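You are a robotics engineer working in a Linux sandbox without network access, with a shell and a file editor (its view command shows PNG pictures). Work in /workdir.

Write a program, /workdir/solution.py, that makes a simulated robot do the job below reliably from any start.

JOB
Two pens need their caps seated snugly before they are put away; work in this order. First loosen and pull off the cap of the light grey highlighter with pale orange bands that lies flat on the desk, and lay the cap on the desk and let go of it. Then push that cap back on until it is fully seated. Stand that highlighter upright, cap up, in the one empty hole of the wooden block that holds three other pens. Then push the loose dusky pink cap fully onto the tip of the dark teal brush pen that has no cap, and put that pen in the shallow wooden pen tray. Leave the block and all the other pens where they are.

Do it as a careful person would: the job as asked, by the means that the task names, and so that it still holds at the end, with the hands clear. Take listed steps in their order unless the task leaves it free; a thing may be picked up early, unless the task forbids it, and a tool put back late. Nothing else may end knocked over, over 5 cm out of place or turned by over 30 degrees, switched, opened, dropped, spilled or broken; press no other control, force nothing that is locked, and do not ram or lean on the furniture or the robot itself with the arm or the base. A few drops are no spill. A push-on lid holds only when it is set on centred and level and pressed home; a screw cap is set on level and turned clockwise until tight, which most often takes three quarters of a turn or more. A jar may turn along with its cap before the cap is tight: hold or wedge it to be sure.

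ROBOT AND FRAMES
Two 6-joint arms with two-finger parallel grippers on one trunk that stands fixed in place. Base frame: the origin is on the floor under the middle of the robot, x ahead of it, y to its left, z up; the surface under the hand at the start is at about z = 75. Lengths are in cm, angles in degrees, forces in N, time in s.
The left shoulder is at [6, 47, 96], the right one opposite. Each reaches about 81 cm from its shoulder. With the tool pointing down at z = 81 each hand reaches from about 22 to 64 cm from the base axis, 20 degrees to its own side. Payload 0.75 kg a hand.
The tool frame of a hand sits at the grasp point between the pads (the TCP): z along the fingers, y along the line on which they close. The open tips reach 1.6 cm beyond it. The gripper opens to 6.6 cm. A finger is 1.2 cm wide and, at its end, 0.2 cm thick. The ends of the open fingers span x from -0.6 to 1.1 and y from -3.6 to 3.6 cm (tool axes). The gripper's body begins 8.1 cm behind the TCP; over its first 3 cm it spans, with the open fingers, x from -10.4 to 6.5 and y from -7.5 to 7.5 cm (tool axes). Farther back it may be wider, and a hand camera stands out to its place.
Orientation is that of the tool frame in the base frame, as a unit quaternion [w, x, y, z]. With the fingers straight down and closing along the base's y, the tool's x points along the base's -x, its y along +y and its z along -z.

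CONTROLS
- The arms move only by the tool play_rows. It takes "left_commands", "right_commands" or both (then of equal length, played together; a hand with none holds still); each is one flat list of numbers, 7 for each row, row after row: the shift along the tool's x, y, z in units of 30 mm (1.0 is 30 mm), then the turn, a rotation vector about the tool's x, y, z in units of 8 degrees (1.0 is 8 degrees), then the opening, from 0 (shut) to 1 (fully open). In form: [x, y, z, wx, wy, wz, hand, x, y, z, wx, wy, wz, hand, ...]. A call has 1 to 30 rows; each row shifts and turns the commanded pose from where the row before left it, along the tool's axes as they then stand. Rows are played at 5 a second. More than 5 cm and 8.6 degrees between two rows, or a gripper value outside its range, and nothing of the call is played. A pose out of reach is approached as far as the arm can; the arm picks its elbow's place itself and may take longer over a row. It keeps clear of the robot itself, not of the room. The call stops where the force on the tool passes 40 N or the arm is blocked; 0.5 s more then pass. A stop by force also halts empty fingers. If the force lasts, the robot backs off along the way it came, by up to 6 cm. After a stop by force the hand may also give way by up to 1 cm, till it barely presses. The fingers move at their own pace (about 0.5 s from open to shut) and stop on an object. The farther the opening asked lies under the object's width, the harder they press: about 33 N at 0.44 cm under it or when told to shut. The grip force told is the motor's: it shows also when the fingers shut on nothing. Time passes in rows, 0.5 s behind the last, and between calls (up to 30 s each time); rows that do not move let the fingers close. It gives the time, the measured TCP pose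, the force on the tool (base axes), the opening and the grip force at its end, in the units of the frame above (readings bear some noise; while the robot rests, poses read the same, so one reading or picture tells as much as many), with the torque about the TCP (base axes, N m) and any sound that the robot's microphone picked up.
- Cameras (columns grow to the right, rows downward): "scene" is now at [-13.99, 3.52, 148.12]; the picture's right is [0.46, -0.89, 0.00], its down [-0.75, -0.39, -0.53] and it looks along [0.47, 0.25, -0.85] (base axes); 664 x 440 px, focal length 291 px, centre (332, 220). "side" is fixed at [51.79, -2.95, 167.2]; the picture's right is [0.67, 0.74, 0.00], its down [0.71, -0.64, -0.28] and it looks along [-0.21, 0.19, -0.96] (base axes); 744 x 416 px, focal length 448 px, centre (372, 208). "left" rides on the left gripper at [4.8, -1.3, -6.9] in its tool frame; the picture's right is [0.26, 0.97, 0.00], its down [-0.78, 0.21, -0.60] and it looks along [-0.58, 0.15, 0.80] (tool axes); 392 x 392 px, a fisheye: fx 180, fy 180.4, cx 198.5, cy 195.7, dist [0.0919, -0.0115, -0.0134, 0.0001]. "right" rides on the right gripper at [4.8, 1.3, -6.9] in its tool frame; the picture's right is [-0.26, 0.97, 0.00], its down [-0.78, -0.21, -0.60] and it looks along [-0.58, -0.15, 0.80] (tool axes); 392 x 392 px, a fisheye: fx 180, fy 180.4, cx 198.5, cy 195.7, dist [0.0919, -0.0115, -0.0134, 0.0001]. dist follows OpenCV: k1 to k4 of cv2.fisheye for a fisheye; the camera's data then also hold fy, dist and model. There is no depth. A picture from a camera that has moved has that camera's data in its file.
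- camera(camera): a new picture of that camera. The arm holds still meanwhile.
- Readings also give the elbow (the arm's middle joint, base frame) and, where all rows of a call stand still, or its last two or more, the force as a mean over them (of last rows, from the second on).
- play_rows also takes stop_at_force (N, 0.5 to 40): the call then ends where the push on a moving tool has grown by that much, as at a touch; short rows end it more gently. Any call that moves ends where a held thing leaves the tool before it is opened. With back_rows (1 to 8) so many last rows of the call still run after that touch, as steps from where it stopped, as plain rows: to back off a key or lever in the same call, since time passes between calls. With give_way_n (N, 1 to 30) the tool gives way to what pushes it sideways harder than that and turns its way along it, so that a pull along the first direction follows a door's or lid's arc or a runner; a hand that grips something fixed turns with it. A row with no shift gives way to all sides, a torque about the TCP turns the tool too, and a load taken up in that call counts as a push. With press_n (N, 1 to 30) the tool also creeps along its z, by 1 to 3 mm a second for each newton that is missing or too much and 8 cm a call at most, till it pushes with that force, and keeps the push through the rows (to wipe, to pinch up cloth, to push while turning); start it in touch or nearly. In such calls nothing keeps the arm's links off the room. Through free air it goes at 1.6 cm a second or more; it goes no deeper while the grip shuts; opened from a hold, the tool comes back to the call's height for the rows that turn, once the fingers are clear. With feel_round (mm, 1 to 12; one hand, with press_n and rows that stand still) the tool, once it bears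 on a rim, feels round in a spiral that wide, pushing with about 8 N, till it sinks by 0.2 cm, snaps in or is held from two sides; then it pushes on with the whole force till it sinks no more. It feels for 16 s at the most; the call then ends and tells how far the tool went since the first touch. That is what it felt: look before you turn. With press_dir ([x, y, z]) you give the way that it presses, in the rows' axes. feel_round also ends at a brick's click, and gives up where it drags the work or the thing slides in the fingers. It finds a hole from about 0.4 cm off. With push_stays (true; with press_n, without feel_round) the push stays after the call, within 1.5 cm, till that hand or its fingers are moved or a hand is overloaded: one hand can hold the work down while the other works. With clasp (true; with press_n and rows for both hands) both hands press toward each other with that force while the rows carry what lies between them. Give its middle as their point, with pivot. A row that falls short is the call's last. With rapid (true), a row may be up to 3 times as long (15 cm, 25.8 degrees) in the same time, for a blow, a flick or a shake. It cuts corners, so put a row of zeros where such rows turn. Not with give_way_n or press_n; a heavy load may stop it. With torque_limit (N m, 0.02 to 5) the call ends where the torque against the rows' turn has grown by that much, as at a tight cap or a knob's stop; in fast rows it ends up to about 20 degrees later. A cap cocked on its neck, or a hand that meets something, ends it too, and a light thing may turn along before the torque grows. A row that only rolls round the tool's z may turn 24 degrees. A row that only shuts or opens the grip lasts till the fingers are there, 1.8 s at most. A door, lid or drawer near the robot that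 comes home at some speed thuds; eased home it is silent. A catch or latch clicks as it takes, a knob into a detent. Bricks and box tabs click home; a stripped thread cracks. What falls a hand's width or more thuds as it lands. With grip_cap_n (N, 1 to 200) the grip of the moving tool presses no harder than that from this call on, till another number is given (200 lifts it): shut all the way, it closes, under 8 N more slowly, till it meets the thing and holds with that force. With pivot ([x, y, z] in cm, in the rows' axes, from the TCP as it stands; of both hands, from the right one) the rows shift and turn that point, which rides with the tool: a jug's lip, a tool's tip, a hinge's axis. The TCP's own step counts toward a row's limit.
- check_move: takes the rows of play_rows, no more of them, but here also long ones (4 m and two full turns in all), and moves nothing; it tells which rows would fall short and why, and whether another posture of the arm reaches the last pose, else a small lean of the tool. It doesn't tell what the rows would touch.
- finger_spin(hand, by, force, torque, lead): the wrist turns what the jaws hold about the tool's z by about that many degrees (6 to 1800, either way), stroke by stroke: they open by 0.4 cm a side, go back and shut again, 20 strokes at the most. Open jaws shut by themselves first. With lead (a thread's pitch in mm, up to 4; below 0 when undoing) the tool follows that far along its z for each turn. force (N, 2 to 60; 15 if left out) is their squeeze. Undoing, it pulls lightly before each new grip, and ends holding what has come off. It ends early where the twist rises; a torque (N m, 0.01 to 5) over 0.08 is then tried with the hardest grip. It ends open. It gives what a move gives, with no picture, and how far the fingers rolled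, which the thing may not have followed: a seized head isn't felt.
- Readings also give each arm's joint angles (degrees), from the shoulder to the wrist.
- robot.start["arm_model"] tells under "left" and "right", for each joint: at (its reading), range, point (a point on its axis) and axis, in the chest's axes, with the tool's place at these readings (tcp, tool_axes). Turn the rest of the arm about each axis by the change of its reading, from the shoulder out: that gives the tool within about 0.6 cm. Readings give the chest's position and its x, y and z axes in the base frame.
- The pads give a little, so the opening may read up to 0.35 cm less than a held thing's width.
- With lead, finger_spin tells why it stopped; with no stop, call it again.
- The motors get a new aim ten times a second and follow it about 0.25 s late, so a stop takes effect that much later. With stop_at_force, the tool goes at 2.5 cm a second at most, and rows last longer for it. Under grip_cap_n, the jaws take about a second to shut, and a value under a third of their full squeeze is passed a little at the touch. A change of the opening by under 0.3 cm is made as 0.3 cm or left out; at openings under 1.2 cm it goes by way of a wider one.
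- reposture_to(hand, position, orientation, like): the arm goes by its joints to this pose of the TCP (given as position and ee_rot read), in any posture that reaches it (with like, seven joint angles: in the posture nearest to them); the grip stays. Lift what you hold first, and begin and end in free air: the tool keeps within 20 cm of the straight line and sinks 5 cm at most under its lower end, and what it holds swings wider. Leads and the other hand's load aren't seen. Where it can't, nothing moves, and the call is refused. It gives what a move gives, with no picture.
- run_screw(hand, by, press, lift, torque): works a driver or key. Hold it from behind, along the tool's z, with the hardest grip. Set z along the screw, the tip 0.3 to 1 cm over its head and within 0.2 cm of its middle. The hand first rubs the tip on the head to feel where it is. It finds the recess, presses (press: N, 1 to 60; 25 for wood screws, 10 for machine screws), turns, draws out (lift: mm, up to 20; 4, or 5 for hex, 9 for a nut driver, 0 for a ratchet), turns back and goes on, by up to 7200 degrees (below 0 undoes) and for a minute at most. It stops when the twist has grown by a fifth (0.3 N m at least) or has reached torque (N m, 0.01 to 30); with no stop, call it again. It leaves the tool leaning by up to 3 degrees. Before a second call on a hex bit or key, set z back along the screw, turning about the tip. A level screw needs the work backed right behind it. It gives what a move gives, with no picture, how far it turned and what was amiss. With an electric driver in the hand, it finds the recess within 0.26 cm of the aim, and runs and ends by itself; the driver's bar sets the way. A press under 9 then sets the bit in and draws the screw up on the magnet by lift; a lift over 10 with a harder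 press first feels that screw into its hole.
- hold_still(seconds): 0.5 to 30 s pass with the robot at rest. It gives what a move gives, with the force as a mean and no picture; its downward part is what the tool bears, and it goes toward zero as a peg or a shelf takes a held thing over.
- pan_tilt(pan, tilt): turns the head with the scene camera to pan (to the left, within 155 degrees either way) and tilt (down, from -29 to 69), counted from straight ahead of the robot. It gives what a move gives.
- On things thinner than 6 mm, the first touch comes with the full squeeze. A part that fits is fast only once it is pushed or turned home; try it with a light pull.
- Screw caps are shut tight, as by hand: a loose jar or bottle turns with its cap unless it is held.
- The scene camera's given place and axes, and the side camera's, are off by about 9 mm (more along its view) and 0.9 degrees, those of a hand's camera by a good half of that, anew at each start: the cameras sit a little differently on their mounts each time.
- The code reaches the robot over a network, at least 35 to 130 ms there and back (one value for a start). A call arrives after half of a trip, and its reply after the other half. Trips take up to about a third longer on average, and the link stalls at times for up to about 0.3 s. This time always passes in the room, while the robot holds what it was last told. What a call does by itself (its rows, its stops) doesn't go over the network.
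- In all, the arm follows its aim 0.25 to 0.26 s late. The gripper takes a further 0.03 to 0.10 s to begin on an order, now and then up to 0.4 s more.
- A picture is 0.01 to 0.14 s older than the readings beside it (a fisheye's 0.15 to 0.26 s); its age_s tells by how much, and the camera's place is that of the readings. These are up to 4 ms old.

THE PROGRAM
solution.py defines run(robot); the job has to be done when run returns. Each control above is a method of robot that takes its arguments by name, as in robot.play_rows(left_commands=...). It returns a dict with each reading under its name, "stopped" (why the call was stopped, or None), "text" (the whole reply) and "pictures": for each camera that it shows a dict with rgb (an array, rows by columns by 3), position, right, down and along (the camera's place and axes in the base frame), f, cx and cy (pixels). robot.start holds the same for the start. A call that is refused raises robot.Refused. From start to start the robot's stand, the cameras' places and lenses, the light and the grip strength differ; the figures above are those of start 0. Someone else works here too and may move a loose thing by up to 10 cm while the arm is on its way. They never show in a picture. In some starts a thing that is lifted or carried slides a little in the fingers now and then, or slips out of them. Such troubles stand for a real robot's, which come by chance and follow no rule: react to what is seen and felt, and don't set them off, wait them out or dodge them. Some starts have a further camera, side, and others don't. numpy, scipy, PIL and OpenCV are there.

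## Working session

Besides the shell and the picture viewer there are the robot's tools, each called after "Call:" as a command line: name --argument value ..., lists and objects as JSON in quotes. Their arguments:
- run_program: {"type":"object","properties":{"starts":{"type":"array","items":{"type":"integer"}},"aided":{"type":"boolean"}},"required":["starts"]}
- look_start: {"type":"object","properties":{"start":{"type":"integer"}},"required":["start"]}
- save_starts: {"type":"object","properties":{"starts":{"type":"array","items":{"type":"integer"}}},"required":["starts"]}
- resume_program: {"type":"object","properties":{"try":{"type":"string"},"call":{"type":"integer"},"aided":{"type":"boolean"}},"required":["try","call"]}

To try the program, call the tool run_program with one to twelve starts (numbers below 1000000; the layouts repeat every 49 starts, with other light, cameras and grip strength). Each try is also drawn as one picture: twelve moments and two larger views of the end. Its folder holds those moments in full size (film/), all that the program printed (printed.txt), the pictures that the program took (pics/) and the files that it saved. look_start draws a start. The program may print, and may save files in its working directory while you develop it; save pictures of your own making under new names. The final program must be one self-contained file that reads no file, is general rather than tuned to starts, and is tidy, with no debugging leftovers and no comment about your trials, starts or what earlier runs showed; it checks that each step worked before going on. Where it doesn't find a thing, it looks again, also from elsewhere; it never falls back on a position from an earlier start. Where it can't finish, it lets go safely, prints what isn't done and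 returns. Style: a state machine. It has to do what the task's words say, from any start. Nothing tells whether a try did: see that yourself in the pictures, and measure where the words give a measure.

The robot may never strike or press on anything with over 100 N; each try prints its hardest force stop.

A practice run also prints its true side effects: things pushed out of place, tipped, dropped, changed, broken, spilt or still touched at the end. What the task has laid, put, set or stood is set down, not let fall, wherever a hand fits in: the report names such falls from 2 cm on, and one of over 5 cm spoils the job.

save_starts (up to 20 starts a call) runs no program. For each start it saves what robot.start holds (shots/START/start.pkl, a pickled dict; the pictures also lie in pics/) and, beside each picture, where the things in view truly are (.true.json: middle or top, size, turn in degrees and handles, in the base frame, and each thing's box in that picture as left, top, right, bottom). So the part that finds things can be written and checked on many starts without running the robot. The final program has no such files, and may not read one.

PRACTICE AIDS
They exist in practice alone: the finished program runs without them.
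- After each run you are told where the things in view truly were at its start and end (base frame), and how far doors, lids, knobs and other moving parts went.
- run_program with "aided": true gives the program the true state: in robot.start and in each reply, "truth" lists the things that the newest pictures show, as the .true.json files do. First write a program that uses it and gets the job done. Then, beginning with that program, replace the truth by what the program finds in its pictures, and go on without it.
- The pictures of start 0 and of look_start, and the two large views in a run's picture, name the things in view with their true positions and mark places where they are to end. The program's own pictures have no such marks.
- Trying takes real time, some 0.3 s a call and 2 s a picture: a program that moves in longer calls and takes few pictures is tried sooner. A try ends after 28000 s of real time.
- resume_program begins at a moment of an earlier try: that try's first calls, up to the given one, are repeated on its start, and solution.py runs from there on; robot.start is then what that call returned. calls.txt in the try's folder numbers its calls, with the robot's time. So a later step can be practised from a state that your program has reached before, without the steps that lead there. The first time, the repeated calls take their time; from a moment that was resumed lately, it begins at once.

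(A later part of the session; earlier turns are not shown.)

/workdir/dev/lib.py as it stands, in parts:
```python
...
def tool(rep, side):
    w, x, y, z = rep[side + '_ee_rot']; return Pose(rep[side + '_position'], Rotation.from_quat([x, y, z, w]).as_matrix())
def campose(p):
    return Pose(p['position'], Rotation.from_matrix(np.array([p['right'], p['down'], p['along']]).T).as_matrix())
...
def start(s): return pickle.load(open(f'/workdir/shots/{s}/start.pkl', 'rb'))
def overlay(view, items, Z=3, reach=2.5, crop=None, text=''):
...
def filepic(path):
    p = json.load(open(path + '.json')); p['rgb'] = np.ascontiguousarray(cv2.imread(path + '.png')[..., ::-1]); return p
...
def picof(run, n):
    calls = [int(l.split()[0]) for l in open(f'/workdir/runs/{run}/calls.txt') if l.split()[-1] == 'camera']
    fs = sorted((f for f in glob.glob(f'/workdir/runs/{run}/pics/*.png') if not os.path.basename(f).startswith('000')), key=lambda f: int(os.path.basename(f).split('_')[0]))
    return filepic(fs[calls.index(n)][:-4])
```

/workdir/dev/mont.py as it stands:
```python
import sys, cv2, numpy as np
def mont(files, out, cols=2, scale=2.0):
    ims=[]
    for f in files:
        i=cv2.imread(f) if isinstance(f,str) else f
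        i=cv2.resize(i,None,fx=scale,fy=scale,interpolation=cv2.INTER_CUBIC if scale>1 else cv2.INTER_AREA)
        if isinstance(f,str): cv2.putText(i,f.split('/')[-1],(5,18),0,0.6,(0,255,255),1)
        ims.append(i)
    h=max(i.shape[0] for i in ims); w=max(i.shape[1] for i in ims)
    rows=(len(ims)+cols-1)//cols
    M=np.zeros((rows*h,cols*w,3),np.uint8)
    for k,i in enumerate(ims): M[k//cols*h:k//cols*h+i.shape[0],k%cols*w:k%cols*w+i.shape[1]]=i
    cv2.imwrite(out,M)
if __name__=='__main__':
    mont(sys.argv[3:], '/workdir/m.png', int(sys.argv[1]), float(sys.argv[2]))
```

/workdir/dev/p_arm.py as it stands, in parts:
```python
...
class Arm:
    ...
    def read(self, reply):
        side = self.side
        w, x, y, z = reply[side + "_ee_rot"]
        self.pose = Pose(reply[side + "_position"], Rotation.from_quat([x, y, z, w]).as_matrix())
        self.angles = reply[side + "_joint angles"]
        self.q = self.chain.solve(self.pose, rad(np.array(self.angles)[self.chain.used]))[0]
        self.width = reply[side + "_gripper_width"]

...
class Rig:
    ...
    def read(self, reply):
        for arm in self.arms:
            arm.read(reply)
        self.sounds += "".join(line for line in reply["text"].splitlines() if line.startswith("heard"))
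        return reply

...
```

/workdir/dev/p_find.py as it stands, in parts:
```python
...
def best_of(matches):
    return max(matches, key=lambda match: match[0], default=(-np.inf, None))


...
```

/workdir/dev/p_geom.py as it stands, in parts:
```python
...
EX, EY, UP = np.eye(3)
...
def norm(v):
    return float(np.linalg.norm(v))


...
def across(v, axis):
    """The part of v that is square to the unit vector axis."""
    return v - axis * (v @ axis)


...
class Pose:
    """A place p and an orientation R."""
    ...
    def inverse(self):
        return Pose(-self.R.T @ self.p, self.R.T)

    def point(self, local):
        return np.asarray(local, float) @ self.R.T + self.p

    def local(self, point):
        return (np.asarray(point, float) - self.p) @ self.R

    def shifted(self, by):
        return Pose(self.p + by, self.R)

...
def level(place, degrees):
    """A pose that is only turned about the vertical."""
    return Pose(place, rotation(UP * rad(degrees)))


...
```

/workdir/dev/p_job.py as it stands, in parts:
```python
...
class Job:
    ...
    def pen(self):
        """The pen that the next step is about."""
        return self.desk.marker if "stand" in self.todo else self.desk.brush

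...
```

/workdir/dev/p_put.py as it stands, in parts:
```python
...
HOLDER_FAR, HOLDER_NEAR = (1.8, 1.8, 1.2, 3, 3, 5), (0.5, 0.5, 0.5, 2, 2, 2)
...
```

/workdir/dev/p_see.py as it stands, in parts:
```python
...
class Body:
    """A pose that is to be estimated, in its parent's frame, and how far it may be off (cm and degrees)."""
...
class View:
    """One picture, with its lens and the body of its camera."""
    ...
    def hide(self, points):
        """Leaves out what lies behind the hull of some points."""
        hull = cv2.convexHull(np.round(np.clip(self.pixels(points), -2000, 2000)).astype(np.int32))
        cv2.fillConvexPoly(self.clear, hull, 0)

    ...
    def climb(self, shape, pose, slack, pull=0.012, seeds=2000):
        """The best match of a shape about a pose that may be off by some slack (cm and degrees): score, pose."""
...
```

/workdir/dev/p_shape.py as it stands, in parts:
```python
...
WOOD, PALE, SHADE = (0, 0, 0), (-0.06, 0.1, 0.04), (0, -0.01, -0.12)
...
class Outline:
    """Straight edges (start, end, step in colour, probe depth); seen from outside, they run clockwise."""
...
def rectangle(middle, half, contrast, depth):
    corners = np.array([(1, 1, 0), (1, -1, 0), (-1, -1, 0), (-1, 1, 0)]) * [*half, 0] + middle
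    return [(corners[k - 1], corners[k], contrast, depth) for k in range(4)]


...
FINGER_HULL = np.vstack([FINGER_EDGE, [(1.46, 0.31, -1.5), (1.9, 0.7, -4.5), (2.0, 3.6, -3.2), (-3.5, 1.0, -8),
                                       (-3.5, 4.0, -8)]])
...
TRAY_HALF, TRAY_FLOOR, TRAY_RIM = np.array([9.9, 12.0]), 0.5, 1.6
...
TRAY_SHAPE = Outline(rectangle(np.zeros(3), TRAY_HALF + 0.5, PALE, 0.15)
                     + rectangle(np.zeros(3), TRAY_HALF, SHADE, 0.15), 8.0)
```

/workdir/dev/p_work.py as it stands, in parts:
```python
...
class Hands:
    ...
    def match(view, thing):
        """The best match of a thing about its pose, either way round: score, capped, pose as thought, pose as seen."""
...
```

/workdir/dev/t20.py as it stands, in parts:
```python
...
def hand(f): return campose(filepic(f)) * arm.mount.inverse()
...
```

```bash
cd /workdir/runs/032_start255; sed -n '/^== put_in_tray/,$p' log.txt | cut -c1-170 | head -60; ls look_3*; python ../../dev/mont.py 3 0.75 $(ls look_3* | tail -6 | head -4)
```

```text
== put_in_tray call 297 t 580.3 cpu 37
   travel 298 r to [ 29.65 -42.    98.85] err [0.08 0.44 0.11] margin 48 [ 12. -20. 122.   1.  78.  12.]
  lane [ 4.35  5.54 -0.46] hd -20.0 el 0.0 [0.87 1.01]
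  TROUBLE 298 the left arm cannot reach that far
   travel 301 l to [31.37  7.97 81.03] err [0.03 0.15 0.11] margin 29 [53. 41. 74.  8. 77. 31.]
   SEE 302 put_in_tray l tray seen 0.3 0.45
   SEE 302 put_in_tray l brush_pen held 0.25 0.56
   look 302 [0.24, 0.54]
      l w 0.88 bias [ 0.24  0.29 -0.88] [-1.03 -0.64 -0.81] hold at -2.38 y -0.05 deep 0.28 lean 15.0 yaw 0.6 true [33.7, 6.5, 80.5] y-107.0 t87
   move 304 l err [ 0.05 -0.02  0.09] 0.4deg at [31.19  7.93 79.5 ]
   SEE 305 put_in_tray l tray seen 0.3 0.35
   SEE 305 put_in_tray l brush_pen held 0.25 0.59
   look 305 [0.16, 0.54]
      l w 0.88 bias [ 0.09  0.22 -1.14] [-0.51 -0.18 -0.57] hold at -2.37 y -0.06 deep 0.25 lean 14.5 yaw 0.5 true [33.5, 6.0, 78.0] y-107.0 t87
   move 306 l err [0.14 0.03 0.01] 0.3deg at [31.18  8.06 78.2 ]
   SEE 307 put_in_tray l tray seen 0.3 0.31
   SEE 307 put_in_tray l brush_pen held 0.25 0.55
   look 307 [0.18, 0.5]
      l w 0.88 bias [ 0.01  0.11 -1.09] [-0.08 -0.55 -0.33] hold at -2.36 y -0.07 deep 0.29 lean 14.8 yaw -0.5 true [33.3, 6.3, 76.7] y-108.0 t93
   move 309 l err [0.03 0.05 0.16] 0.1deg at [31.06  8.13 78.09]
   move 310 l err [ 0.08 -0.11  0.65] 0.4deg at [31.11  7.97 77.94]
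   move 313 l err [0.   0.05 0.16] 0.2deg at [31.13  7.98 79.59]
   move 315 l err [0.03 0.04 0.05] 0.3deg at [31.2   7.96 82.61]
   SEE 316 put_in_tray l tray seen 0.3 0.48
   look 316 [0.31]
      l w 5.47 bias [ 0.08  0.15 -0.18] [ 1.49 -0.17 -0.72]
   SEE 316 put_in_tray l brush_pen seen 0.45 0.78
  inside True [0.58 0.84] true [33.2, 6.3, 76.6] y-109.0 t93
== clear call 316 t 628.3 cpu 39
   travel 317 l to [29.65 42.   98.85] err [-0.07 -0.23 -0.66] margin 48 [ 12. -19. 123.   1.  78.  11.]
== survey call 317 t 634.6 cpu 39
  tray (array([ 2.25, 12.  ]), '[33.28 14.35 76.6 ] hd -179.7 el 0.0', 0.6)
  find brush pen True [33.51  4.8  75.64] hd 162.9 el -0.0 0.73 true [33.2, 6.3, 76.6] y-109.0 t93
== review call 319 t 635.7 cpu 41
== inspect call 319 t 635.7 cpu 41
  behind [-0. -1.  0.]
   travel 322 l to [41.87 -5.76 88.67] err [0.06 0.15 0.13] margin 23 [  71.   47.   73.  -79.   54. -103.]
   SEE 323 inspect l block seen 0.3 0.48
   look 323 [0.43]
      l w 6.57 bias [0.26 0.5  0.  ] [-3.79 -1.98 -1.46]
  HOLE [52.74 -6.72 80.8 ] None true [52.1, -6.0, 81.6] y0.0 t0
  stands 323 free 0.62 [ 0.23 -0.07  0.  ]
   SEE 324 inspect l block seen 0.3 0.51
   look 324 [0.44]
      l w 6.57 bias [ 0.44  0.35 -0.05] [-4.41 -2.58 -1.78]
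  HOLE [52.72 -6.73 80.8 ] None true [52.1, -6.0, 81.6] y0.0 t0
  stands 324 free 0.61 [ 0.27 -0.07 -0.02]
== clear call 324 t 649.4 cpu 42
   travel 326 l to [29.65 42.   98.85] err [-0.05 -0.02 -0.58] margin 48 [ 12. -20. 123.   0.  78.  11.]
END 326 660.8 []
look_302_l.jpg
look_305_l.jpg
look_307_l.jpg
look_316_l.jpg
look_323_l.jpg
look_324_l.jpg
```

View /workdir/m.png

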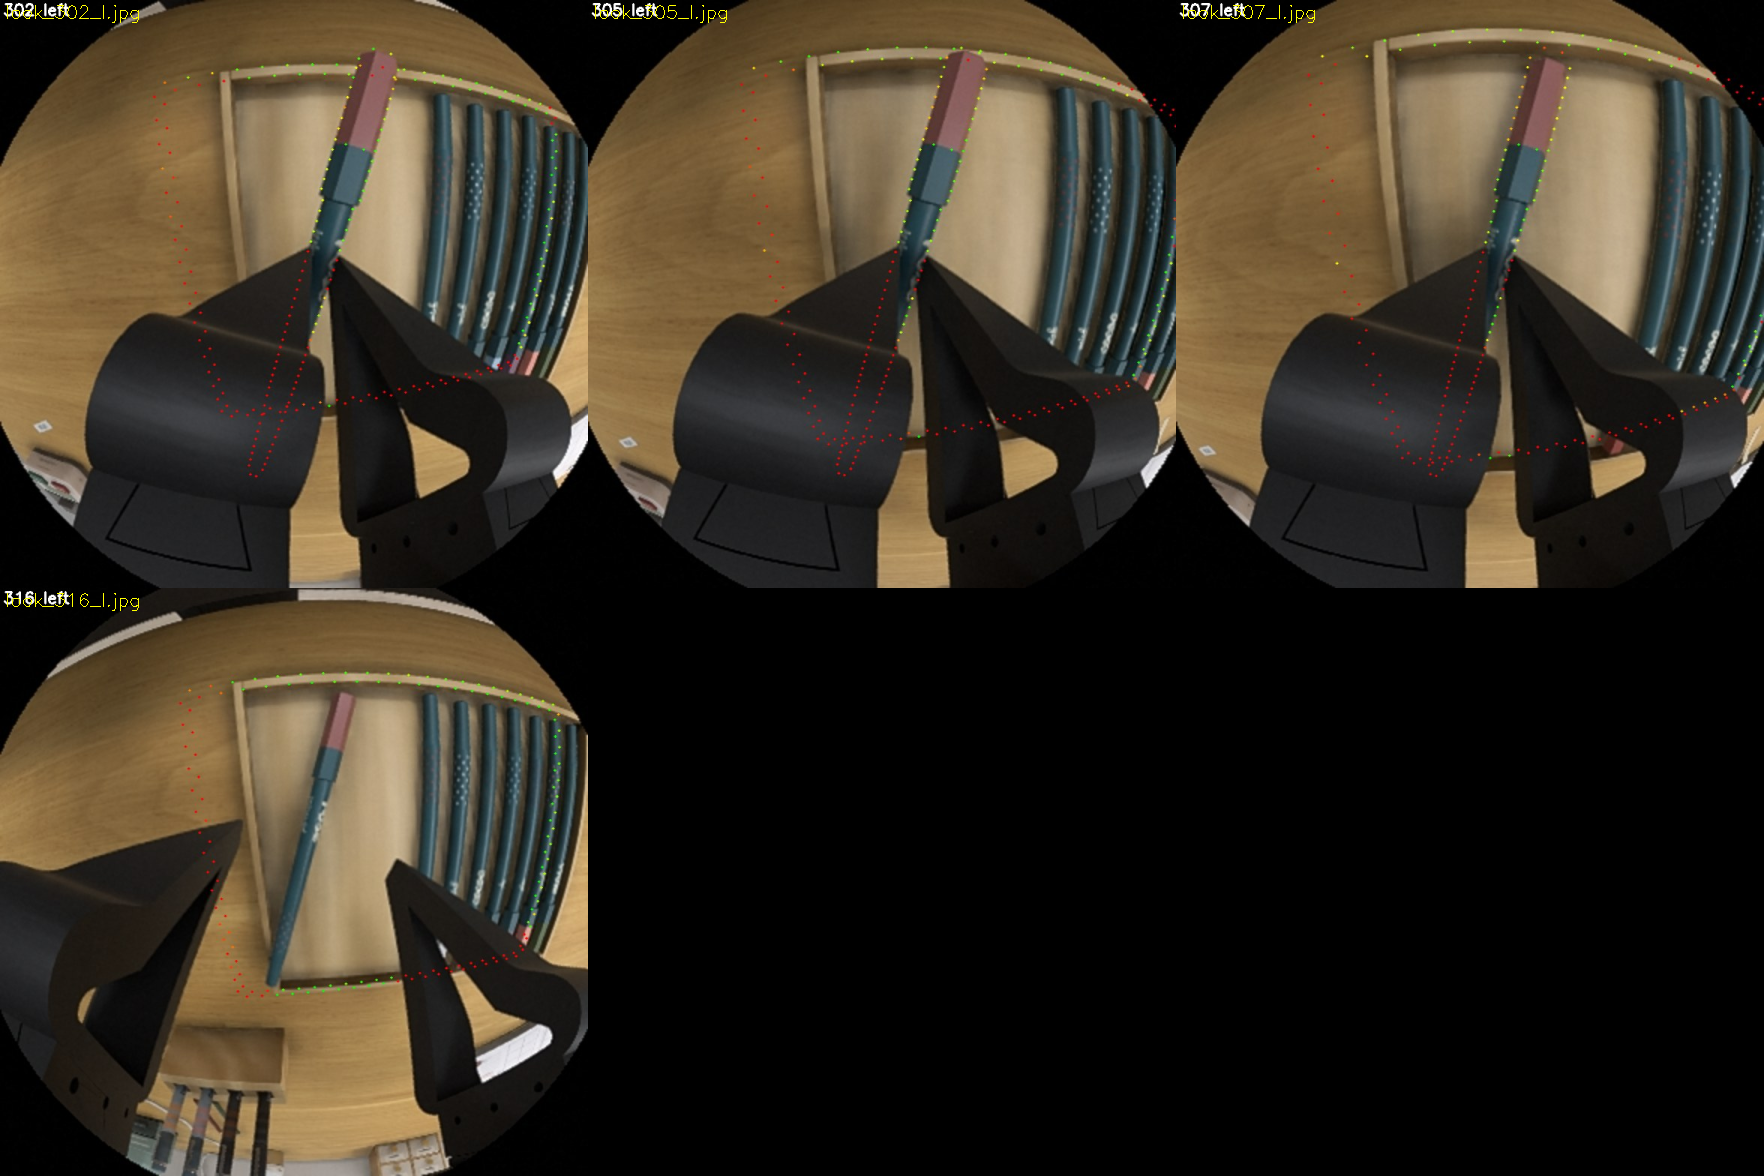

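```bash
cd /workdir/dev; export OMP_NUM_THREADS=1; nproc; cat > t21.py <<'E'
from lib import *
import re
from multiprocessing import Pool
def tray_shape(across, spacing=3.0):
    edges = []
    for half, contrast in ((TRAY_HALF + 0.5, PALE), (TRAY_HALF, SHADE)):
        edges += rectangle(np.zeros(3), half, contrast, 0.15)
    o = Outline(edges, spacing)
    keep = (o.points[:, 1] > across[0]) & (o.points[:, 1] < across[1])
    for n in 'points tangents contrast depth weight'.split(): setattr(o, n, getattr(o, n)[keep])
    o.centre = o.points.mean(0)
    return o
def cases():
    for d in sorted(glob.glob('/workdir/runs/0[23]*')):
        if not os.path.exists(d + '/log.txt'): continue
        tray = None; k = 0; w = 0.9
        L = open(d + '/log.txt').read().split('\n')
        for i, l in enumerate(L):
            m = re.match(r"  tray \(array\(\[\s*([-\d.]+)\s*,\s*([-\d.]+)\s*\]\), '\[\s*([-\d.]+)\s+([-\d.]+)\s+([-\d.]+)\s*\] hd ([-\d.]+)", l)
            if m: tray = [float(x) for x in m.groups()]
            m = re.match(r"   SEE (\d+) put_in_tray l tray", l)
            if m and tray:
                w = [float(x.split()[2]) for x in L[i:i + 5] if x.startswith('      l w')]
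                if w: yield os.path.basename(d), int(m.group(1)), tray, w[0], k
                k += 1
def one(c):
    run, n, t, w, k = c
    p = picof(run, n); p0 = filepic(f'/workdir/runs/{run}/pics/000_left')
    st = start(0); m = tool(st, 'left').inverse() * campose(st['pictures']['left'])
    v = View(p, Body(campose(p))); hand = campose(p) * m.inverse()
    for sign in (1, -1): v.hide(hand.point((FINGER_HULL + EY * w / 2) * [1, sign, 1]))
    pose = level(t[2:5], t[5]); lane = np.array(t[:2])
    new = tray_shape(lane + [-1.5, 1.5]); mark = np.array([0, np.sign(lane.mean()) * 9, 0])
    ref = best_of(v.climb(new, pose.shifted(pose.R[:, 1] * y), (1, 1, 1, 2, 2, 3), pull=0.002, seeds=3000) for y in (-3, -1.5, 0, 1.5, 3))
    out = []
    rng = np.random.default_rng(1)
    for shape, seeds in ((TRAY_SHAPE, 2000), (new, 2000), (new, 6000)):
        res = []
        for dx, dy in ((0, 0), (1.5, 2.5), (-1.5, -2.5), (1.5, -2.5), (-1.5, 2.5)):
            pr = Pose(ref[1].point([dx, dy, 0.5 * np.sign(dx)]), pose.R)
            sc, got = v.climb(shape, pr, HOLDER_FAR, seeds=seeds)
            res.append((sc, norm(ref[1].local(got.point(mark))[:2] - mark[:2])))
        out.append(np.array(res))
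    im = overlay(v, [(new, ref[1])], Z=1, text=f'{run} {n} {ref[0]:.2f}')
    return c, ref[0], pose.local(ref[1].point(mark)) - mark, out, im
if __name__ == '__main__':
    C = [c for c in cases() if c[4] in (0, 3)]
    R = Pool(4).map(one, C)
    for c, s, off, out, im in R:
        print(c[0], c[1], c[4], round(s, 2), off, '|', *(f"{o[:,0].min():.2f} {(o[:,1] > 0.8).sum()} |" for o in out))
    mont([r[4] for r in R if r[0][4] == 0][:20], '/workdir/m.png', 5, 1.0)
E
time python t21.py
```

```text
1
029_start4 430 0 0.5 [ 1.04 -1.7   1.19] | 0.45 2 | 0.43 1 | 0.47 3 |
029_start4 446 3 0.71 [ 0.66 -1.73  1.44] | 0.58 1 | 0.58 0 | 0.67 0 |
029_start6 360 0 0.65 [ 0.56 -0.15  0.08] | 0.53 0 | 0.60 0 | 0.63 0 |
029_start6 376 3 0.78 [ 0.59 -0.31  0.18] | 0.58 1 | 0.71 0 | 0.72 0 |
029_start8 319 0 0.61 [-0.63  0.14  0.88] | 0.50 2 | 0.51 0 | 0.56 0 |
029_start8 336 3 0.85 [-0.52  0.05  0.87] | 0.74 0 | 0.76 0 | 0.85 0 |
029_start9 343 0 0.61 [-0.83  0.84  0.52] | 0.62 0 | 0.55 4 | 0.58 0 |
029_start9 358 3 0.83 [-0.96  1.05  0.59] | 0.66 0 | 0.73 0 | 0.81 0 |
030_start31 288 0 0.69 [-1.67 -0.76 -1.18] | 0.63 0 | 0.64 1 | 0.65 2 |
030_start31 301 3 0.71 [-1.79 -0.78 -0.89] | 0.61 1 | 0.67 0 | 0.69 0 |
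030_start32 297 0 0.61 [ 1.36  0.63 -1.32] | 0.50 0 | 0.58 1 | 0.60 0 |
030_start32 313 3 0.81 [ 1.79 -0.09 -0.29] | 0.56 1 | 0.76 1 | 0.79 0 |
030_start33 273 0 0.57 [ 1.68  0.82 -0.85] | 0.51 1 | 0.53 2 | 0.53 1 |
030_start33 288 3 0.77 [ 1.66  0.96 -0.86] | 0.57 1 | 0.73 0 | 0.73 0 |
030_start34 327 0 0.66 [-1.99  0.36  0.94] | 0.57 0 | 0.57 1 | 0.62 0 |
030_start34 344 3 0.75 [-2.5   0.28  0.92] | 0.55 2 | 0.69 0 | 0.72 0 |
030_start35 287 0 0.44 [ 1.24  4.23 -0.94] | 0.42 3 | 0.39 3 | 0.42 2 |
030_start35 303 3 0.74 [ 0.8   3.8  -0.77] | 0.56 1 | 0.51 0 | 0.62 0 |
030_start36 285 0 0.7 [ 0.05 -0.81 -1.12] | 0.64 0 | 0.61 0 | 0.64 0 |
030_start36 300 3 0.77 [ 0.21 -0.72 -0.83] | 0.57 1 | 0.62 0 | 0.63 0 |
030_start37 273 0 0.69 [-1.87 -0.57  0.15] | 0.59 1 | 0.64 0 | 0.66 0 |
030_start37 291 3 0.76 [-1.56 -0.64  0.33] | 0.61 1 | 0.65 0 | 0.74 0 |
030_start38 287 0 0.57 [-1.78  1.62 -0.17] | 0.44 2 | 0.51 0 | 0.54 1 |
030_start38 302 3 0.7 [-1.79  1.55 -0.24] | 0.57 2 | 0.63 0 | 0.63 0 |
032_start1480 270 0 0.66 [ 2.88 -1.24 -0.05] | 0.46 0 | 0.60 1 | 0.64 0 |
032_start1480 286 3 0.79 [ 2.9  -1.32 -0.13] | 0.71 0 | 0.78 0 | 0.81 0 |
032_start255 302 0 0.49 [ 0.09 -3.1  -0.16] | 0.41 2 | 0.46 0 | 0.46 0 |
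032_start255 316 3 0.76 [-0.18 -3.32  0.73] | 0.57 0 | 0.70 0 | 0.73 0 |
032_start39 341 0 0.58 [ 0.85  1.7  -2.6 ] | 0.49 3 | 0.55 0 | 0.57 1 |
032_start39 356 3 0.77 [ 0.4   0.55 -0.45] | 0.63 0 | 0.68 0 | 0.74 0 |
real	1m53.818s
user	3m31.060s
sys	0m10.374s
```

View /workdir/m.png

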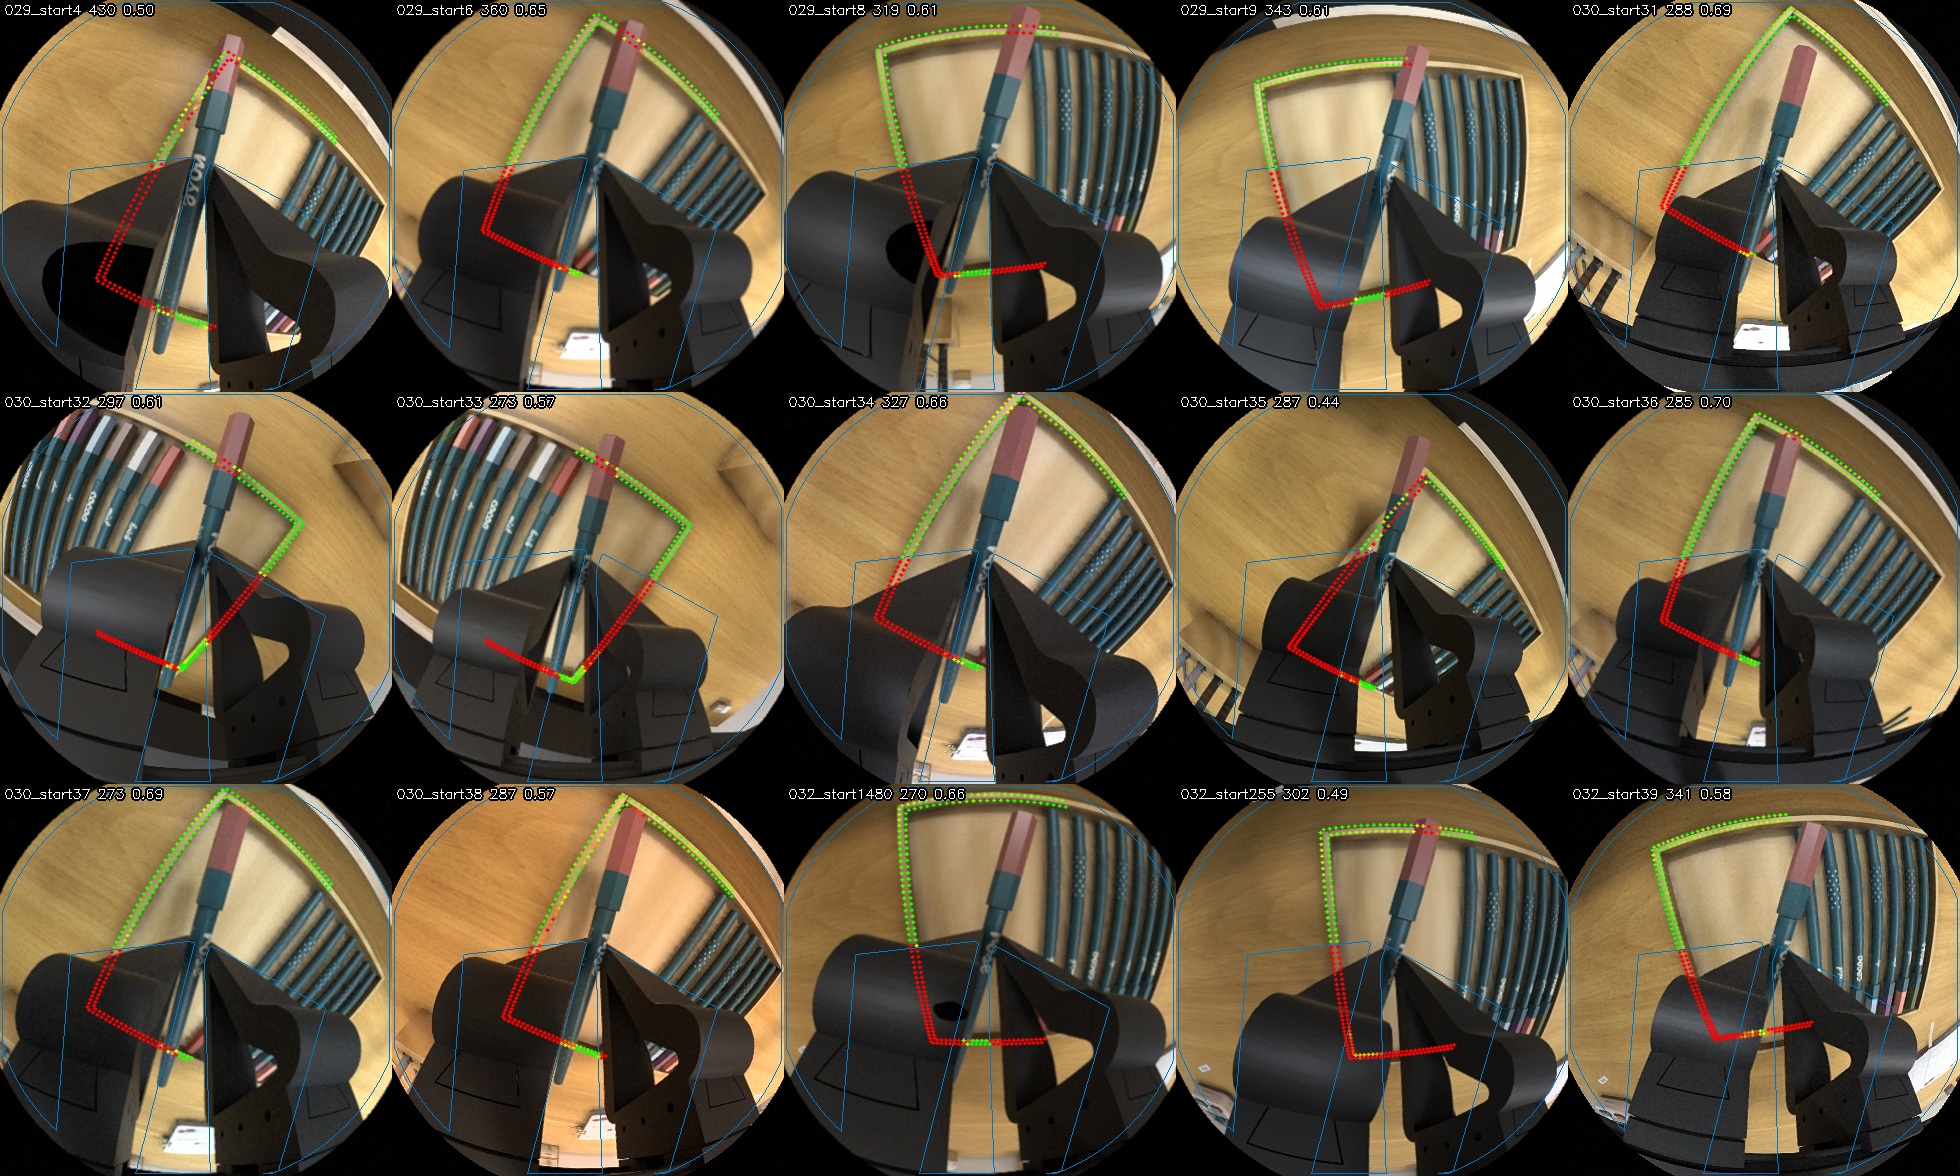

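```bash
cd /workdir/runs; for d in 027* 028* 029* 030* 032*; do [ -f $d/log.txt ] && awk -v d=$d '/^== put_in_tray/{c=1} /^== (clear|recover)/{c=0} c&&/ move .* l err/{gsub(/[][]/," "); z[++n]=$NF; e[n]=$7} c&&/^      l w/{gsub(/[][]/," "); b=b " " $7} c&&/inside/{print d, "z:", z[n-5], z[n-4], z[n-3], z[n-2], "err", e[n-2], "bias z", b, "|", $0}' $d/log.txt; done | cut -c1-200
```

```text
027_start14 z: 76.95 76.61 76.35 76.35 err 0.66 bias z  -0.62 -0.34 -0.26 -0.29 |   inside True [0.83 1.24] true [33.6, 13.8, 76.1] y-109.0 t90
027_start23 z: 76.92 76.45 76.35 76.32 err 0.73 bias z  0.01 -0.39 -0.34 -0.37 |   inside True [0.63 0.96] true [33.8, 13.6, 76.1] y-110.0 t90
027_start26 z: 77.81 76.99 76.65 76.49 err 0.38 bias z  -0.87 -0.71 -0.72 -0.64 |   inside True [0.74 1.01] true [33.5, 14.0, 76.1] y-72.0 t90
027_start27 z: 77.61 76.71 76.64 76.56 err 0.65 bias z  -0.16 -0.18 -0.19 -0.13 |   inside True [0.63 0.49] true [33.8, 8.6, 76.1] y-70.0 t90
027_start28 z: 76.92 76.45 76.32 76.28 err 0.73 bias z  -0.17 -0.19 -0.16 -0.13 |   inside True [0.73 0.75] true [33.7, 13.5, 76.1] y-110.0 t90
027_start30 z: 77.11 76.7 76.48 76.49 err 0.74 bias z  -0.24 0.11 0.2 0.27 |   inside True [0.73 0.94] true [33.6, 13.9, 76.1] y-71.0 t90
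028_start2 z: 77.83 76.93 76.8 76.67 err 0.54 bias z  -0.49 -0.49 -0.63 -0.17 |   inside True [0.05 0.92] true [33.2, 13.1, 76.1] y106.0 t90
028_start3 z: 77.05 76.56 76.25 76.23 err 0.61 bias z  0.17 0.24 0.3 0.27 |   inside True [0.75 1.05] true [33.7, 18.6, 76.1] y-110.0 t90
028_start6 z: 77.39 77.18 76.94 76.85 err 0.99 bias z  -0.13 -0.23 -0.31 -0.34 |   inside False [-0.65 -0.62] true [34.7, 10.2, 75.6] y102.0 t90
028_start6 z: 77.24 76.91 76.73 76.63 err 1.05 bias z  -0.13 -0.23 -0.31 -0.34 -0.39 -0.66 -0.69 -0.69 0.08 0.21 0.2 0.17 |   inside True [-0.13  0.75] true [34.1, 11.0, 75.6] y100.0 t90
028_start7 z: 77.09 76.69 76.47 76.4 err 0.66 bias z  0.32 0.41 0.51 0.65 |   inside True [0.77 0.41] true [33.7, 8.5, 76.1] y-70.0 t90
029_start4 z: 76.95 76.42 76.29 76.29 err 0.72 bias z  -0.12 0.03 0.13 0.21 |   inside True [0.86 0.79] true [33.5, 8.8, 76.1] y110.0 t90
029_start6 z: 77.11 76.56 76.36 76.35 err 0.67 bias z  -0.37 -0.31 -0.35 -0.23 |   inside True [0.7  0.85] true [33.7, 18.9, 76.1] y-70.0 t90
029_start8 z: 77.25 76.91 76.6 76.52 err 0.54 bias z  0. 0. -0.02 0.1 |   inside True [0.85 0.72] true [33.5, 13.3, 76.1] y-110.0 t90
029_start9 z: 76.88 76.45 76.39 76.35 err 0.74 bias z  0.01 0.02 -0. 0.01 |   inside True [0.75 0.81] true [33.7, 18.4, 76.1] y-110.0 t90
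030_start31 z: 78.26 77.67 77. 76.92 err 0.5 bias z  -0.94 -1.11 -0.6 -0.21 |   inside True [0.69 1.13] true [33.4, 13.8, 76.1] y-73.0 t90
030_start32 z: 76.91 76.66 76.41 76.44 err 0.74 bias z  0.04 0.25 0.32 0.35 |   inside True [0.43 0.8 ] true [32.7, 13.1, 76.1] y108.0 t90
030_start33 z: 77.02 76.59 76.4 76.36 err 0.67 bias z  -0.13 -0.07 -0.12 -0.12 |   inside True [0.52 0.84] true [32.7, 13.2, 76.1] y108.0 t89
030_start34 z: 77.28 76.81 76.58 76.53 err 0.69 bias z  -0.24 -0.42 -0.45 -0.34 |   inside True [0.68 1.13] true [33.4, 13.9, 76.1] y-72.0 t90
030_start35 z: 76.87 76.5 76.29 76.29 err 0.7 bias z  -0.08 -0.1 0.08 0.06 |   inside True [0.7  0.69] true [33.7, 13.8, 76.1] y-69.0 t90
030_start36 z: 76.96 76.59 76.39 76.32 err 0.77 bias z  -0.43 -0.43 -0.44 -0.47 |   inside True [0.61 0.62] true [33.7, 13.6, 76.1] y-70.0 t90
030_start37 z: 76.82 76.39 76.24 76.23 err 0.62 bias z  -0.28 -0.3 -0.35 -0.27 |   inside True [0.78 0.97] true [33.5, 13.9, 76.1] y-71.0 t90
030_start38 z: 77.71 76.79 76.65 76.6 err 0.59 bias z  -0.06 -0.01 -0.16 0.05 |   inside True [0.84 0.47] true [33.5, 13.5, 76.1] y-70.0 t90
032_start1480 z: 77.83 76.99 76.78 76.77 err 0.64 bias z  -0.41 -0.38 -0.45 -0.43 |   inside True [0.76 1.08] true [33.7, 8.7, 76.1] y-109.0 t90
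032_start255 z: 79.5 78.2 78.09 77.94 err 0.65 bias z  -0.88 -1.14 -1.09 -0.18 |   inside True [0.58 0.84] true [33.2, 6.3, 76.6] y-109.0 t93
032_start39 z: 76.82 76.46 76.29 76.3 err 0.78 bias z  -0.18 -0.15 -0.23 -0.12 |   inside True [0.58 0.88] true [33.9, 13.6, 76.1] y-110.0 t90
```

```bash
cd /workdir/dev; export OMP_NUM_THREADS=1; mkdir -p bak4; cp p_*.py dbg.py bak4/; cat ed.py; cat > t22.py <<'E'
from lib import *
import re
for d in sorted(glob.glob('/workdir/runs/029*') + glob.glob('/workdir/runs/03[02]*')):
    L = open(d + '/log.txt').read().split('\n'); tray = pen = None
    for l in L:
        m = re.match(r"  tray \(array\(\[\s*([-\d.]+)\s*,\s*([-\d.]+)\s*\]\), '\[\s*([-\d.]+)\s+([-\d.]+)\s+([-\d.]+)\s*\] hd ([-\d.]+)", l)
        if m: t = [float(x) for x in m.groups()]; tray = level(t[2:5], t[5])
        m = re.match(r"  find brush pen True \[\s*([-\d.]+)\s+([-\d.]+)\s+([-\d.]+)\s*\] hd ([-\d.]+) el \S+ (\S+)", l)
        if m: p = [float(x) for x in m.groups()]; pen = level(p[:3], p[3])
        if l.startswith('== review'): print(os.path.basename(d), np.abs(tray.local(pen.point(np.outer([-9.43, 9.43], EX))))[:, :2].max(0), p[4], t[:2])
E
python t22.py; grep -B12 -A3 -m1 "SHORT" ../runs/032_start39/log.txt | cut -c1-250
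```

```text
import sys
def sub(f, *pairs):
    s = open('/workdir/dev/' + f).read()
    for a, b in zip(pairs[::2], pairs[1::2]):
        if s.count(a) != 1: print('!!! count', s.count(a), f, a[:70])
        s = s.replace(a, b)
    open('/workdir/dev/' + f, 'w').write(s)
def between(f, a, b, new):
    s = open('/workdir/dev/' + f).read()
    i = s.index(a); j = s.index(b, i + 1) if b else len(s)
    open('/workdir/dev/' + f, 'w').write(s[:i] + new + s[j:])
029_start4 [ 9.32 10.23] 0.62 [2.25, 12.0]
029_start6 [ 9.43 10.14] 0.67 [-12.0, -2.25]
029_start8 [ 9.42 10.74] 0.68 [2.25, 12.0]
029_start9 [ 9.56 10.33] 0.7 [2.25, 12.0]
030_start31 [ 9.06 10.51] 0.65 [-12.0, -2.75]
030_start32 [ 9.75 10.52] 0.7 [2.75, 12.0]
030_start33 [ 9.6  10.78] 0.66 [2.75, 12.0]
030_start34 [ 9.03 10.31] 0.58 [-12.0, -2.75]
030_start35 [ 9.74 10.34] 0.46 [-12.0, -2.25]
030_start36 [ 9.49 10.63] 0.59 [-12.0, -2.25]
030_start37 [ 9.15 10.43] 0.52 [-12.0, -2.75]
030_start38 [ 9.08 10.96] 0.51 [-12.0, -2.25]
032_start1480 [ 9.04 10.35] 0.7 [2.25, 12.0]
032_start255 [ 9.18 12.37] 0.73 [2.25, 12.0]
032_start39 [ 9.62 10.42] 0.67 [2.25, 12.0]
   move 23 r err [0.05 0.01 0.04] 0.1deg at [54.86 -8.21 80.36]
   SEE 24 uncap r highlighter held 0.25 0.82
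   look 24 [0.77]
      r w 0.94 bias [ 0.03 -0.65 -0.06] [ 1.84  0.79 -1.79] hold at -3.47 y -0.01 deep 0.21 lean 28.4 yaw 0.1 true [54.3, -8.2, 80.1] y-90.0 t90
  meeting [ 36. -14.  84.] hd 90.0 el 0.0 ups [ 0.5  -0.    0.87] [-0.87  0.    0.5 ]
   travel 28 r to [ 36.11 -17.47  84.18] err [-0.12 -0.11 -0.1 ] margin 40 [ 26.  30.  99.  41.  71. 102.]
   travel 31 l to [ 29.94 -11.9   87.5 ] err [0.28 0.18 0.19] margin 23 [  81.   43.   82.  -88.   43. -141.]
   SEE 33 uncap r highlighter held 0.25 0.79
   SEE 33 uncap l highlighter seen 0.35 0.79
   look 33 [0.74, 0.76]
      r w 0.96 bias [-0.94 -1.03  0.74] [ 1.83 -3.17 -2.46] hold at -3.52 y 0.01 deep 0.22 lean 32.0 yaw -0.0 true [35.3, -18.0, 83.1] y5.0 t93
      l w 4.99 bias [-1.03 -1.    0.64] [1.46 0.09 2.04]
  !! SHORT 35 left hand : row 8 (row 8: the arm would meet the robot's body; short by 0.5 cm and 1.0 degrees)
  TROUBLE 37 a move ended early: it led out of reach
== recover call 37 t 101.2 cpu 11
   move 39 l err [ 0.57  0.27 -0.46] 0.6deg at [ 27.86 -10.08  86.3 ]
```

```bash
cd /workdir/dev; export OMP_NUM_THREADS=1; cat t13.py; grep -h meeting ../runs/03[02]*/log.txt ../runs/029*/log.txt | sed 's/el.*ups//' | sort | uniq -c | sort -rn | head -20; grep -c "robot's body" ../runs/02[6-9]*/log.txt ../runs/03*/log.txt | grep -v ":0"
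```

```text
from lib import *
class R: pass
def setup(run):
    r=R(); r.start=start(0); r.Refused=Exception; job=Job(r); desk=job.desk
    f=sorted(x for x in glob.glob(f'/workdir/runs/{run}/pics/*_scene.png') if '/000_' not in x)[0]
    p=filepic(f[:-4]); v=View(p,Body(camera_pose(p))); desk.bare=TopView(v,0).bare(); desk.find_holders(v); job.rig.boxes=desk.boxes(True)
    return job,v
if __name__=='__main__':
  for run in ('022_start12','022_start8','022_start10'):
    job,v=setup(run); desk=job.desk; print(run, desk.block.pose.p)
    for pen,arm in ((desk.brush,job.left),(desk.marker,job.right)):
        for l1,l2 in ((28,28),(25,25),(28,18),(18,28),(9,26)):
            pen.hold=hold_for(pen.grasp.places[0],1,l1); pen.cap.hold=hold_for(pen.cap.grasp.places[0],-1,l2)
            c=Capping(job.hands,pen,arm); t=time.time()
            try: a,b=c.plan()
            except Trouble as e: print(pen.name,l1,l2,e); continue
            t=time.time()-t; cl=desk.clearance(); fr=upright(a,UP)
            out=[]
            for ar,ps,h in ((c.pen_arm,a,pen.hold),(c.cap_arm,b,pen.cap.hold)):
                st=[s for s in c.stances(ar,fr,cl) if s.pose.gap(ps)[1]<1][0]; q=ar.chain.posture(ps*h.inverse()); m=ar.chain.margin(q)
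                bd=(st.worth-1.6*min(m,22)-0.3*m)/6
                out.append(f'{st.roll:4} m{m:3.0f} bd{bd:4.1f} q3 {np.degrees(q[2]):3.0f} q5 {np.degrees(q[4]):3.0f} room {job.rig.room(st.balls):.1f} |')
            print(f'  {pen.name:12}',l1,l2,a.p,round(np.degrees(np.arctan2(a.R[1,0],a.R[0,0]))),*out,round(t,1))
     30   meeting [ 36. -14.  84.] hd 90.0  [ 0.5  -0.    0.87] [-0.87  0.    0.5 ]
      7   meeting [39. -8. 84.] hd -110.0  [-0.47  0.17  0.87] [ 0.66 -0.24  0.71]
      3   meeting [36. -8. 84.] hd -110.0  [-0.81  0.3   0.5 ] [ 0.47 -0.17  0.87]
      3   meeting [36. -8. 84.] hd -100.0  [-0.85  0.15  0.5 ] [ 0.49 -0.09  0.87]
      1   meeting [39. -8. 84.] hd -90.0  [-0.87 -0.    0.5 ] [0.26 0.   0.97]
      1   meeting [36. -8. 84.] hd 100.0  [-0.85 -0.15  0.5 ] [0.25 0.04 0.97]
      1   meeting [36. -2. 84.] hd -100.0  [-0.85  0.15  0.5 ] [ 0.25 -0.04  0.97]
      1   meeting [ 36. -14.  84.] hd 90.0  [ 0.26 -0.    0.97] [-0.87  0.    0.5 ]
      1   meeting [ 36. -14.  84.] hd -90.0  [-0.87 -0.    0.5 ] [0.5  0.   0.87]
../runs/032_start39/log.txt:1
```

```bash
cd /workdir/dev; export OMP_NUM_THREADS=1; sed -i 's/room {job.rig.room(st.balls):.1f} |/room {job.rig.room(st.balls):.1f} stand {box_gap(st.balls,*OWN_STAND):.1f} |/' t13.py; python t13.py
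```

```text
022_start12 [50.46  6.65 80.8 ]
  brush pen    28 28 [39. -8. 84.] -80   60 m 25 bd 2.0 q3  86 q5  44 room 4.0 stand 5.5 |  -15 m 34 bd 3.0 q3  85 q5  66 room 13.1 stand 18.3 | 1.8
  brush pen    25 25 [36. -8. 84.] -90   60 m 25 bd 1.7 q3  93 q5  40 room 2.2 stand 3.7 |  -15 m 41 bd 3.0 q3  97 q5  56 room 13.1 stand 14.6 | 1.8
  brush pen    28 18 [39. -8. 84.] -80   60 m 25 bd 2.0 q3  86 q5  44 room 4.0 stand 5.5 |  -15 m 33 bd 3.0 q3  78 q5  71 room 11.8 stand 18.3 | 1.7
  brush pen    18 28 [39. -8. 84.] -90   60 m 23 bd 2.0 q3  85 q5  43 room 4.8 stand 6.3 |  -15 m 38 bd 3.0 q3  92 q5  58 room 13.8 stand 17.4 | 1.7
  brush pen    9 26 [39. -8. 84.] -110   30 m 22 bd 2.9 q3  70 q5  39 room 9.0 stand 11.3 |  -45 m 31 bd 2.2 q3  89 q5  71 room 13.7 stand 16.9 | 1.5
  highlighter  28 28 [ 36. -14.  84.] 90   30 m 39 bd 3.0 q3  98 q5  71 room 13.9 stand 15.4 |  -60 m 21 bd 1.2 q3  78 q5  37 room 2.4 stand 3.9 | 1.8
  highlighter  25 25 [ 36. -14.  84.] 90   30 m 39 bd 3.0 q3  96 q5  72 room 13.9 stand 15.4 |  -60 m 20 bd 1.0 q3  75 q5  40 room 2.2 stand 3.7 | 1.8
  highlighter  28 18 [ 36. -14.  84.] 70   45 m 40 bd 2.1 q3 107 q5  69 room 11.8 stand 13.3 |  -30 m 21 bd 2.6 q3  62 q5  36 room 7.6 stand 9.1 | 1.6
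  highlighter  18 28 [36. -8. 84.] 100   30 m 28 bd 2.9 q3  73 q5  85 room 11.8 stand 16.1 |  -45 m 19 bd 3.0 q3  88 q5  35 room 2.3 stand 3.8 | 1.7
  highlighter  9 26 [36. -8. 84.] 110  -60 m 23 bd 1.4 q3 131 q5  39 room 4.0 stand 5.5 |   30 m 23 bd 3.0 q3  66 q5  57 room 4.9 stand 13.4 | 1.6
022_start8 [50.26  2.71 80.8 ]
  brush pen    28 28 [36. -8. 84.] -90   60 m 23 bd 1.8 q3  96 q5  38 room 2.4 stand 3.9 |  -30 m 34 bd 3.0 q3  89 q5  70 room 10.5 stand 15.4 | 1.8
  brush pen    25 25 [36. -8. 84.] -90   60 m 25 bd 1.6 q3  93 q5  40 room 2.2 stand 3.7 |  -30 m 34 bd 3.0 q3  86 q5  72 room 10.1 stand 15.4 | 1.7
  brush pen    28 18 [36. -8. 84.] -90   60 m 23 bd 1.8 q3  96 q5  38 room 2.4 stand 3.9 |  -15 m 40 bd 3.0 q3  91 q5  61 room 11.4 stand 14.7 | 1.6
  brush pen    18 28 [ 36. -14.  84.] -110   30 m 21 bd 3.0 q3  62 q5  36 room 7.7 stand 9.2 |  -45 m 39 bd 2.1 q3 106 q5  69 room 12.1 stand 13.6 | 1.6
  brush pen    9 26 [39. -8. 84.] -110   30 m 22 bd 2.5 q3  70 q5  39 room 8.1 stand 11.3 |  -45 m 31 bd 2.9 q3  89 q5  71 room 10.0 stand 16.9 | 1.4
  highlighter  28 28 [ 36. -14.  84.] 90   30 m 39 bd 2.8 q3  98 q5  71 room 13.9 stand 15.4 |  -60 m 21 bd 1.2 q3  78 q5  37 room 2.4 stand 3.9 | 1.7
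  highlighter  25 25 [ 36. -14.  84.] 90   30 m 39 bd 3.0 q3  96 q5  72 room 13.9 stand 15.4 |  -60 m 20 bd 1.0 q3  75 q5  40 room 2.2 stand 3.7 | 1.6
  highlighter  28 18 [ 36. -14.  84.] 70   45 m 40 bd 2.2 q3 107 q5  69 room 11.8 stand 13.3 |  -30 m 21 bd 2.5 q3  62 q5  36 room 7.6 stand 9.1 | 1.6
  highlighter  18 28 [ 36. -14.  84.] 90   30 m 38 bd 3.0 q3  92 q5  76 room 13.9 stand 15.4 |  -60 m 21 bd 1.2 q3  78 q5  37 room 2.4 stand 3.9 | 1.6
  highlighter  9 26 [ 36. -14.  84.] 90   30 m 35 bd 3.0 q3  85 q5  82 room 12.9 stand 15.4 |  -60 m 20 bd 1.1 q3  76 q5  39 room 2.3 stand 3.8 | 1.5
022_start10 [52.71 -3.62 80.8 ]
  brush pen    28 28 [ 36. -14.  84.] -90   60 m 21 bd 2.0 q3  78 q5  37 room 2.4 stand 3.9 |  -30 m 39 bd 3.0 q3  97 q5  70 room 11.7 stand 15.4 | 1.8
  brush pen    25 25 [ 36. -14.  84.] -90   60 m 20 bd 1.9 q3  75 q5  40 room 2.2 stand 3.7 |  -30 m 39 bd 3.0 q3  95 q5  72 room 11.4 stand 15.4 | 1.7
  brush pen    28 18 [ 36. -14.  84.] -90   60 m 21 bd 2.0 q3  78 q5  37 room 2.4 stand 3.9 |  -15 m 44 bd 3.0 q3 101 q5  59 room 12.5 stand 14.7 | 1.7
  brush pen    18 28 [ 36. -14.  84.] -110   30 m 21 bd 3.0 q3  62 q5  36 room 7.7 stand 9.2 |  -45 m 39 bd 1.9 q3 106 q5  69 room 12.1 stand 13.6 | 1.6
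  brush pen    9 26 [39. -8. 84.] -110   30 m 22 bd 3.0 q3  70 q5  39 room 9.8 stand 11.3 |  -45 m 31 bd 1.9 q3  89 q5  71 room 6.1 stand 16.9 | 1.5
  highlighter  28 28 [ 36. -14.  84.] 90   30 m 39 bd 2.2 q3  98 q5  71 room 12.2 stand 15.4 |  -60 m 21 bd 0.9 q3  78 q5  37 room 2.4 stand 3.9 | 1.8
  highlighter  25 25 [ 36. -14.  84.] 90   30 m 39 bd 2.2 q3  96 q5  72 room 11.8 stand 15.4 |  -60 m 20 bd 1.1 q3  75 q5  40 room 2.2 stand 3.7 | 1.8
  highlighter  28 18 [ 36. -14.  84.] 70   45 m 40 bd 1.5 q3 107 q5  69 room 11.8 stand 13.3 |  -30 m 21 bd 3.0 q3  62 q5  36 room 7.6 stand 9.1 | 1.7
  highlighter  18 28 [ 36. -14.  84.] 90   30 m 38 bd 2.2 q3  92 q5  76 room 11.0 stand 15.4 |  -60 m 21 bd 0.9 q3  78 q5  37 room 2.4 stand 3.9 | 1.7
  highlighter  9 26 [ 36. -14.  84.] 90   15 m 44 bd 2.5 q3  97 q5  65 room 11.8 stand 14.7 |  -60 m 20 bd 1.0 q3  76 q5  39 room 2.3 stand 3.8 | 1.6
```

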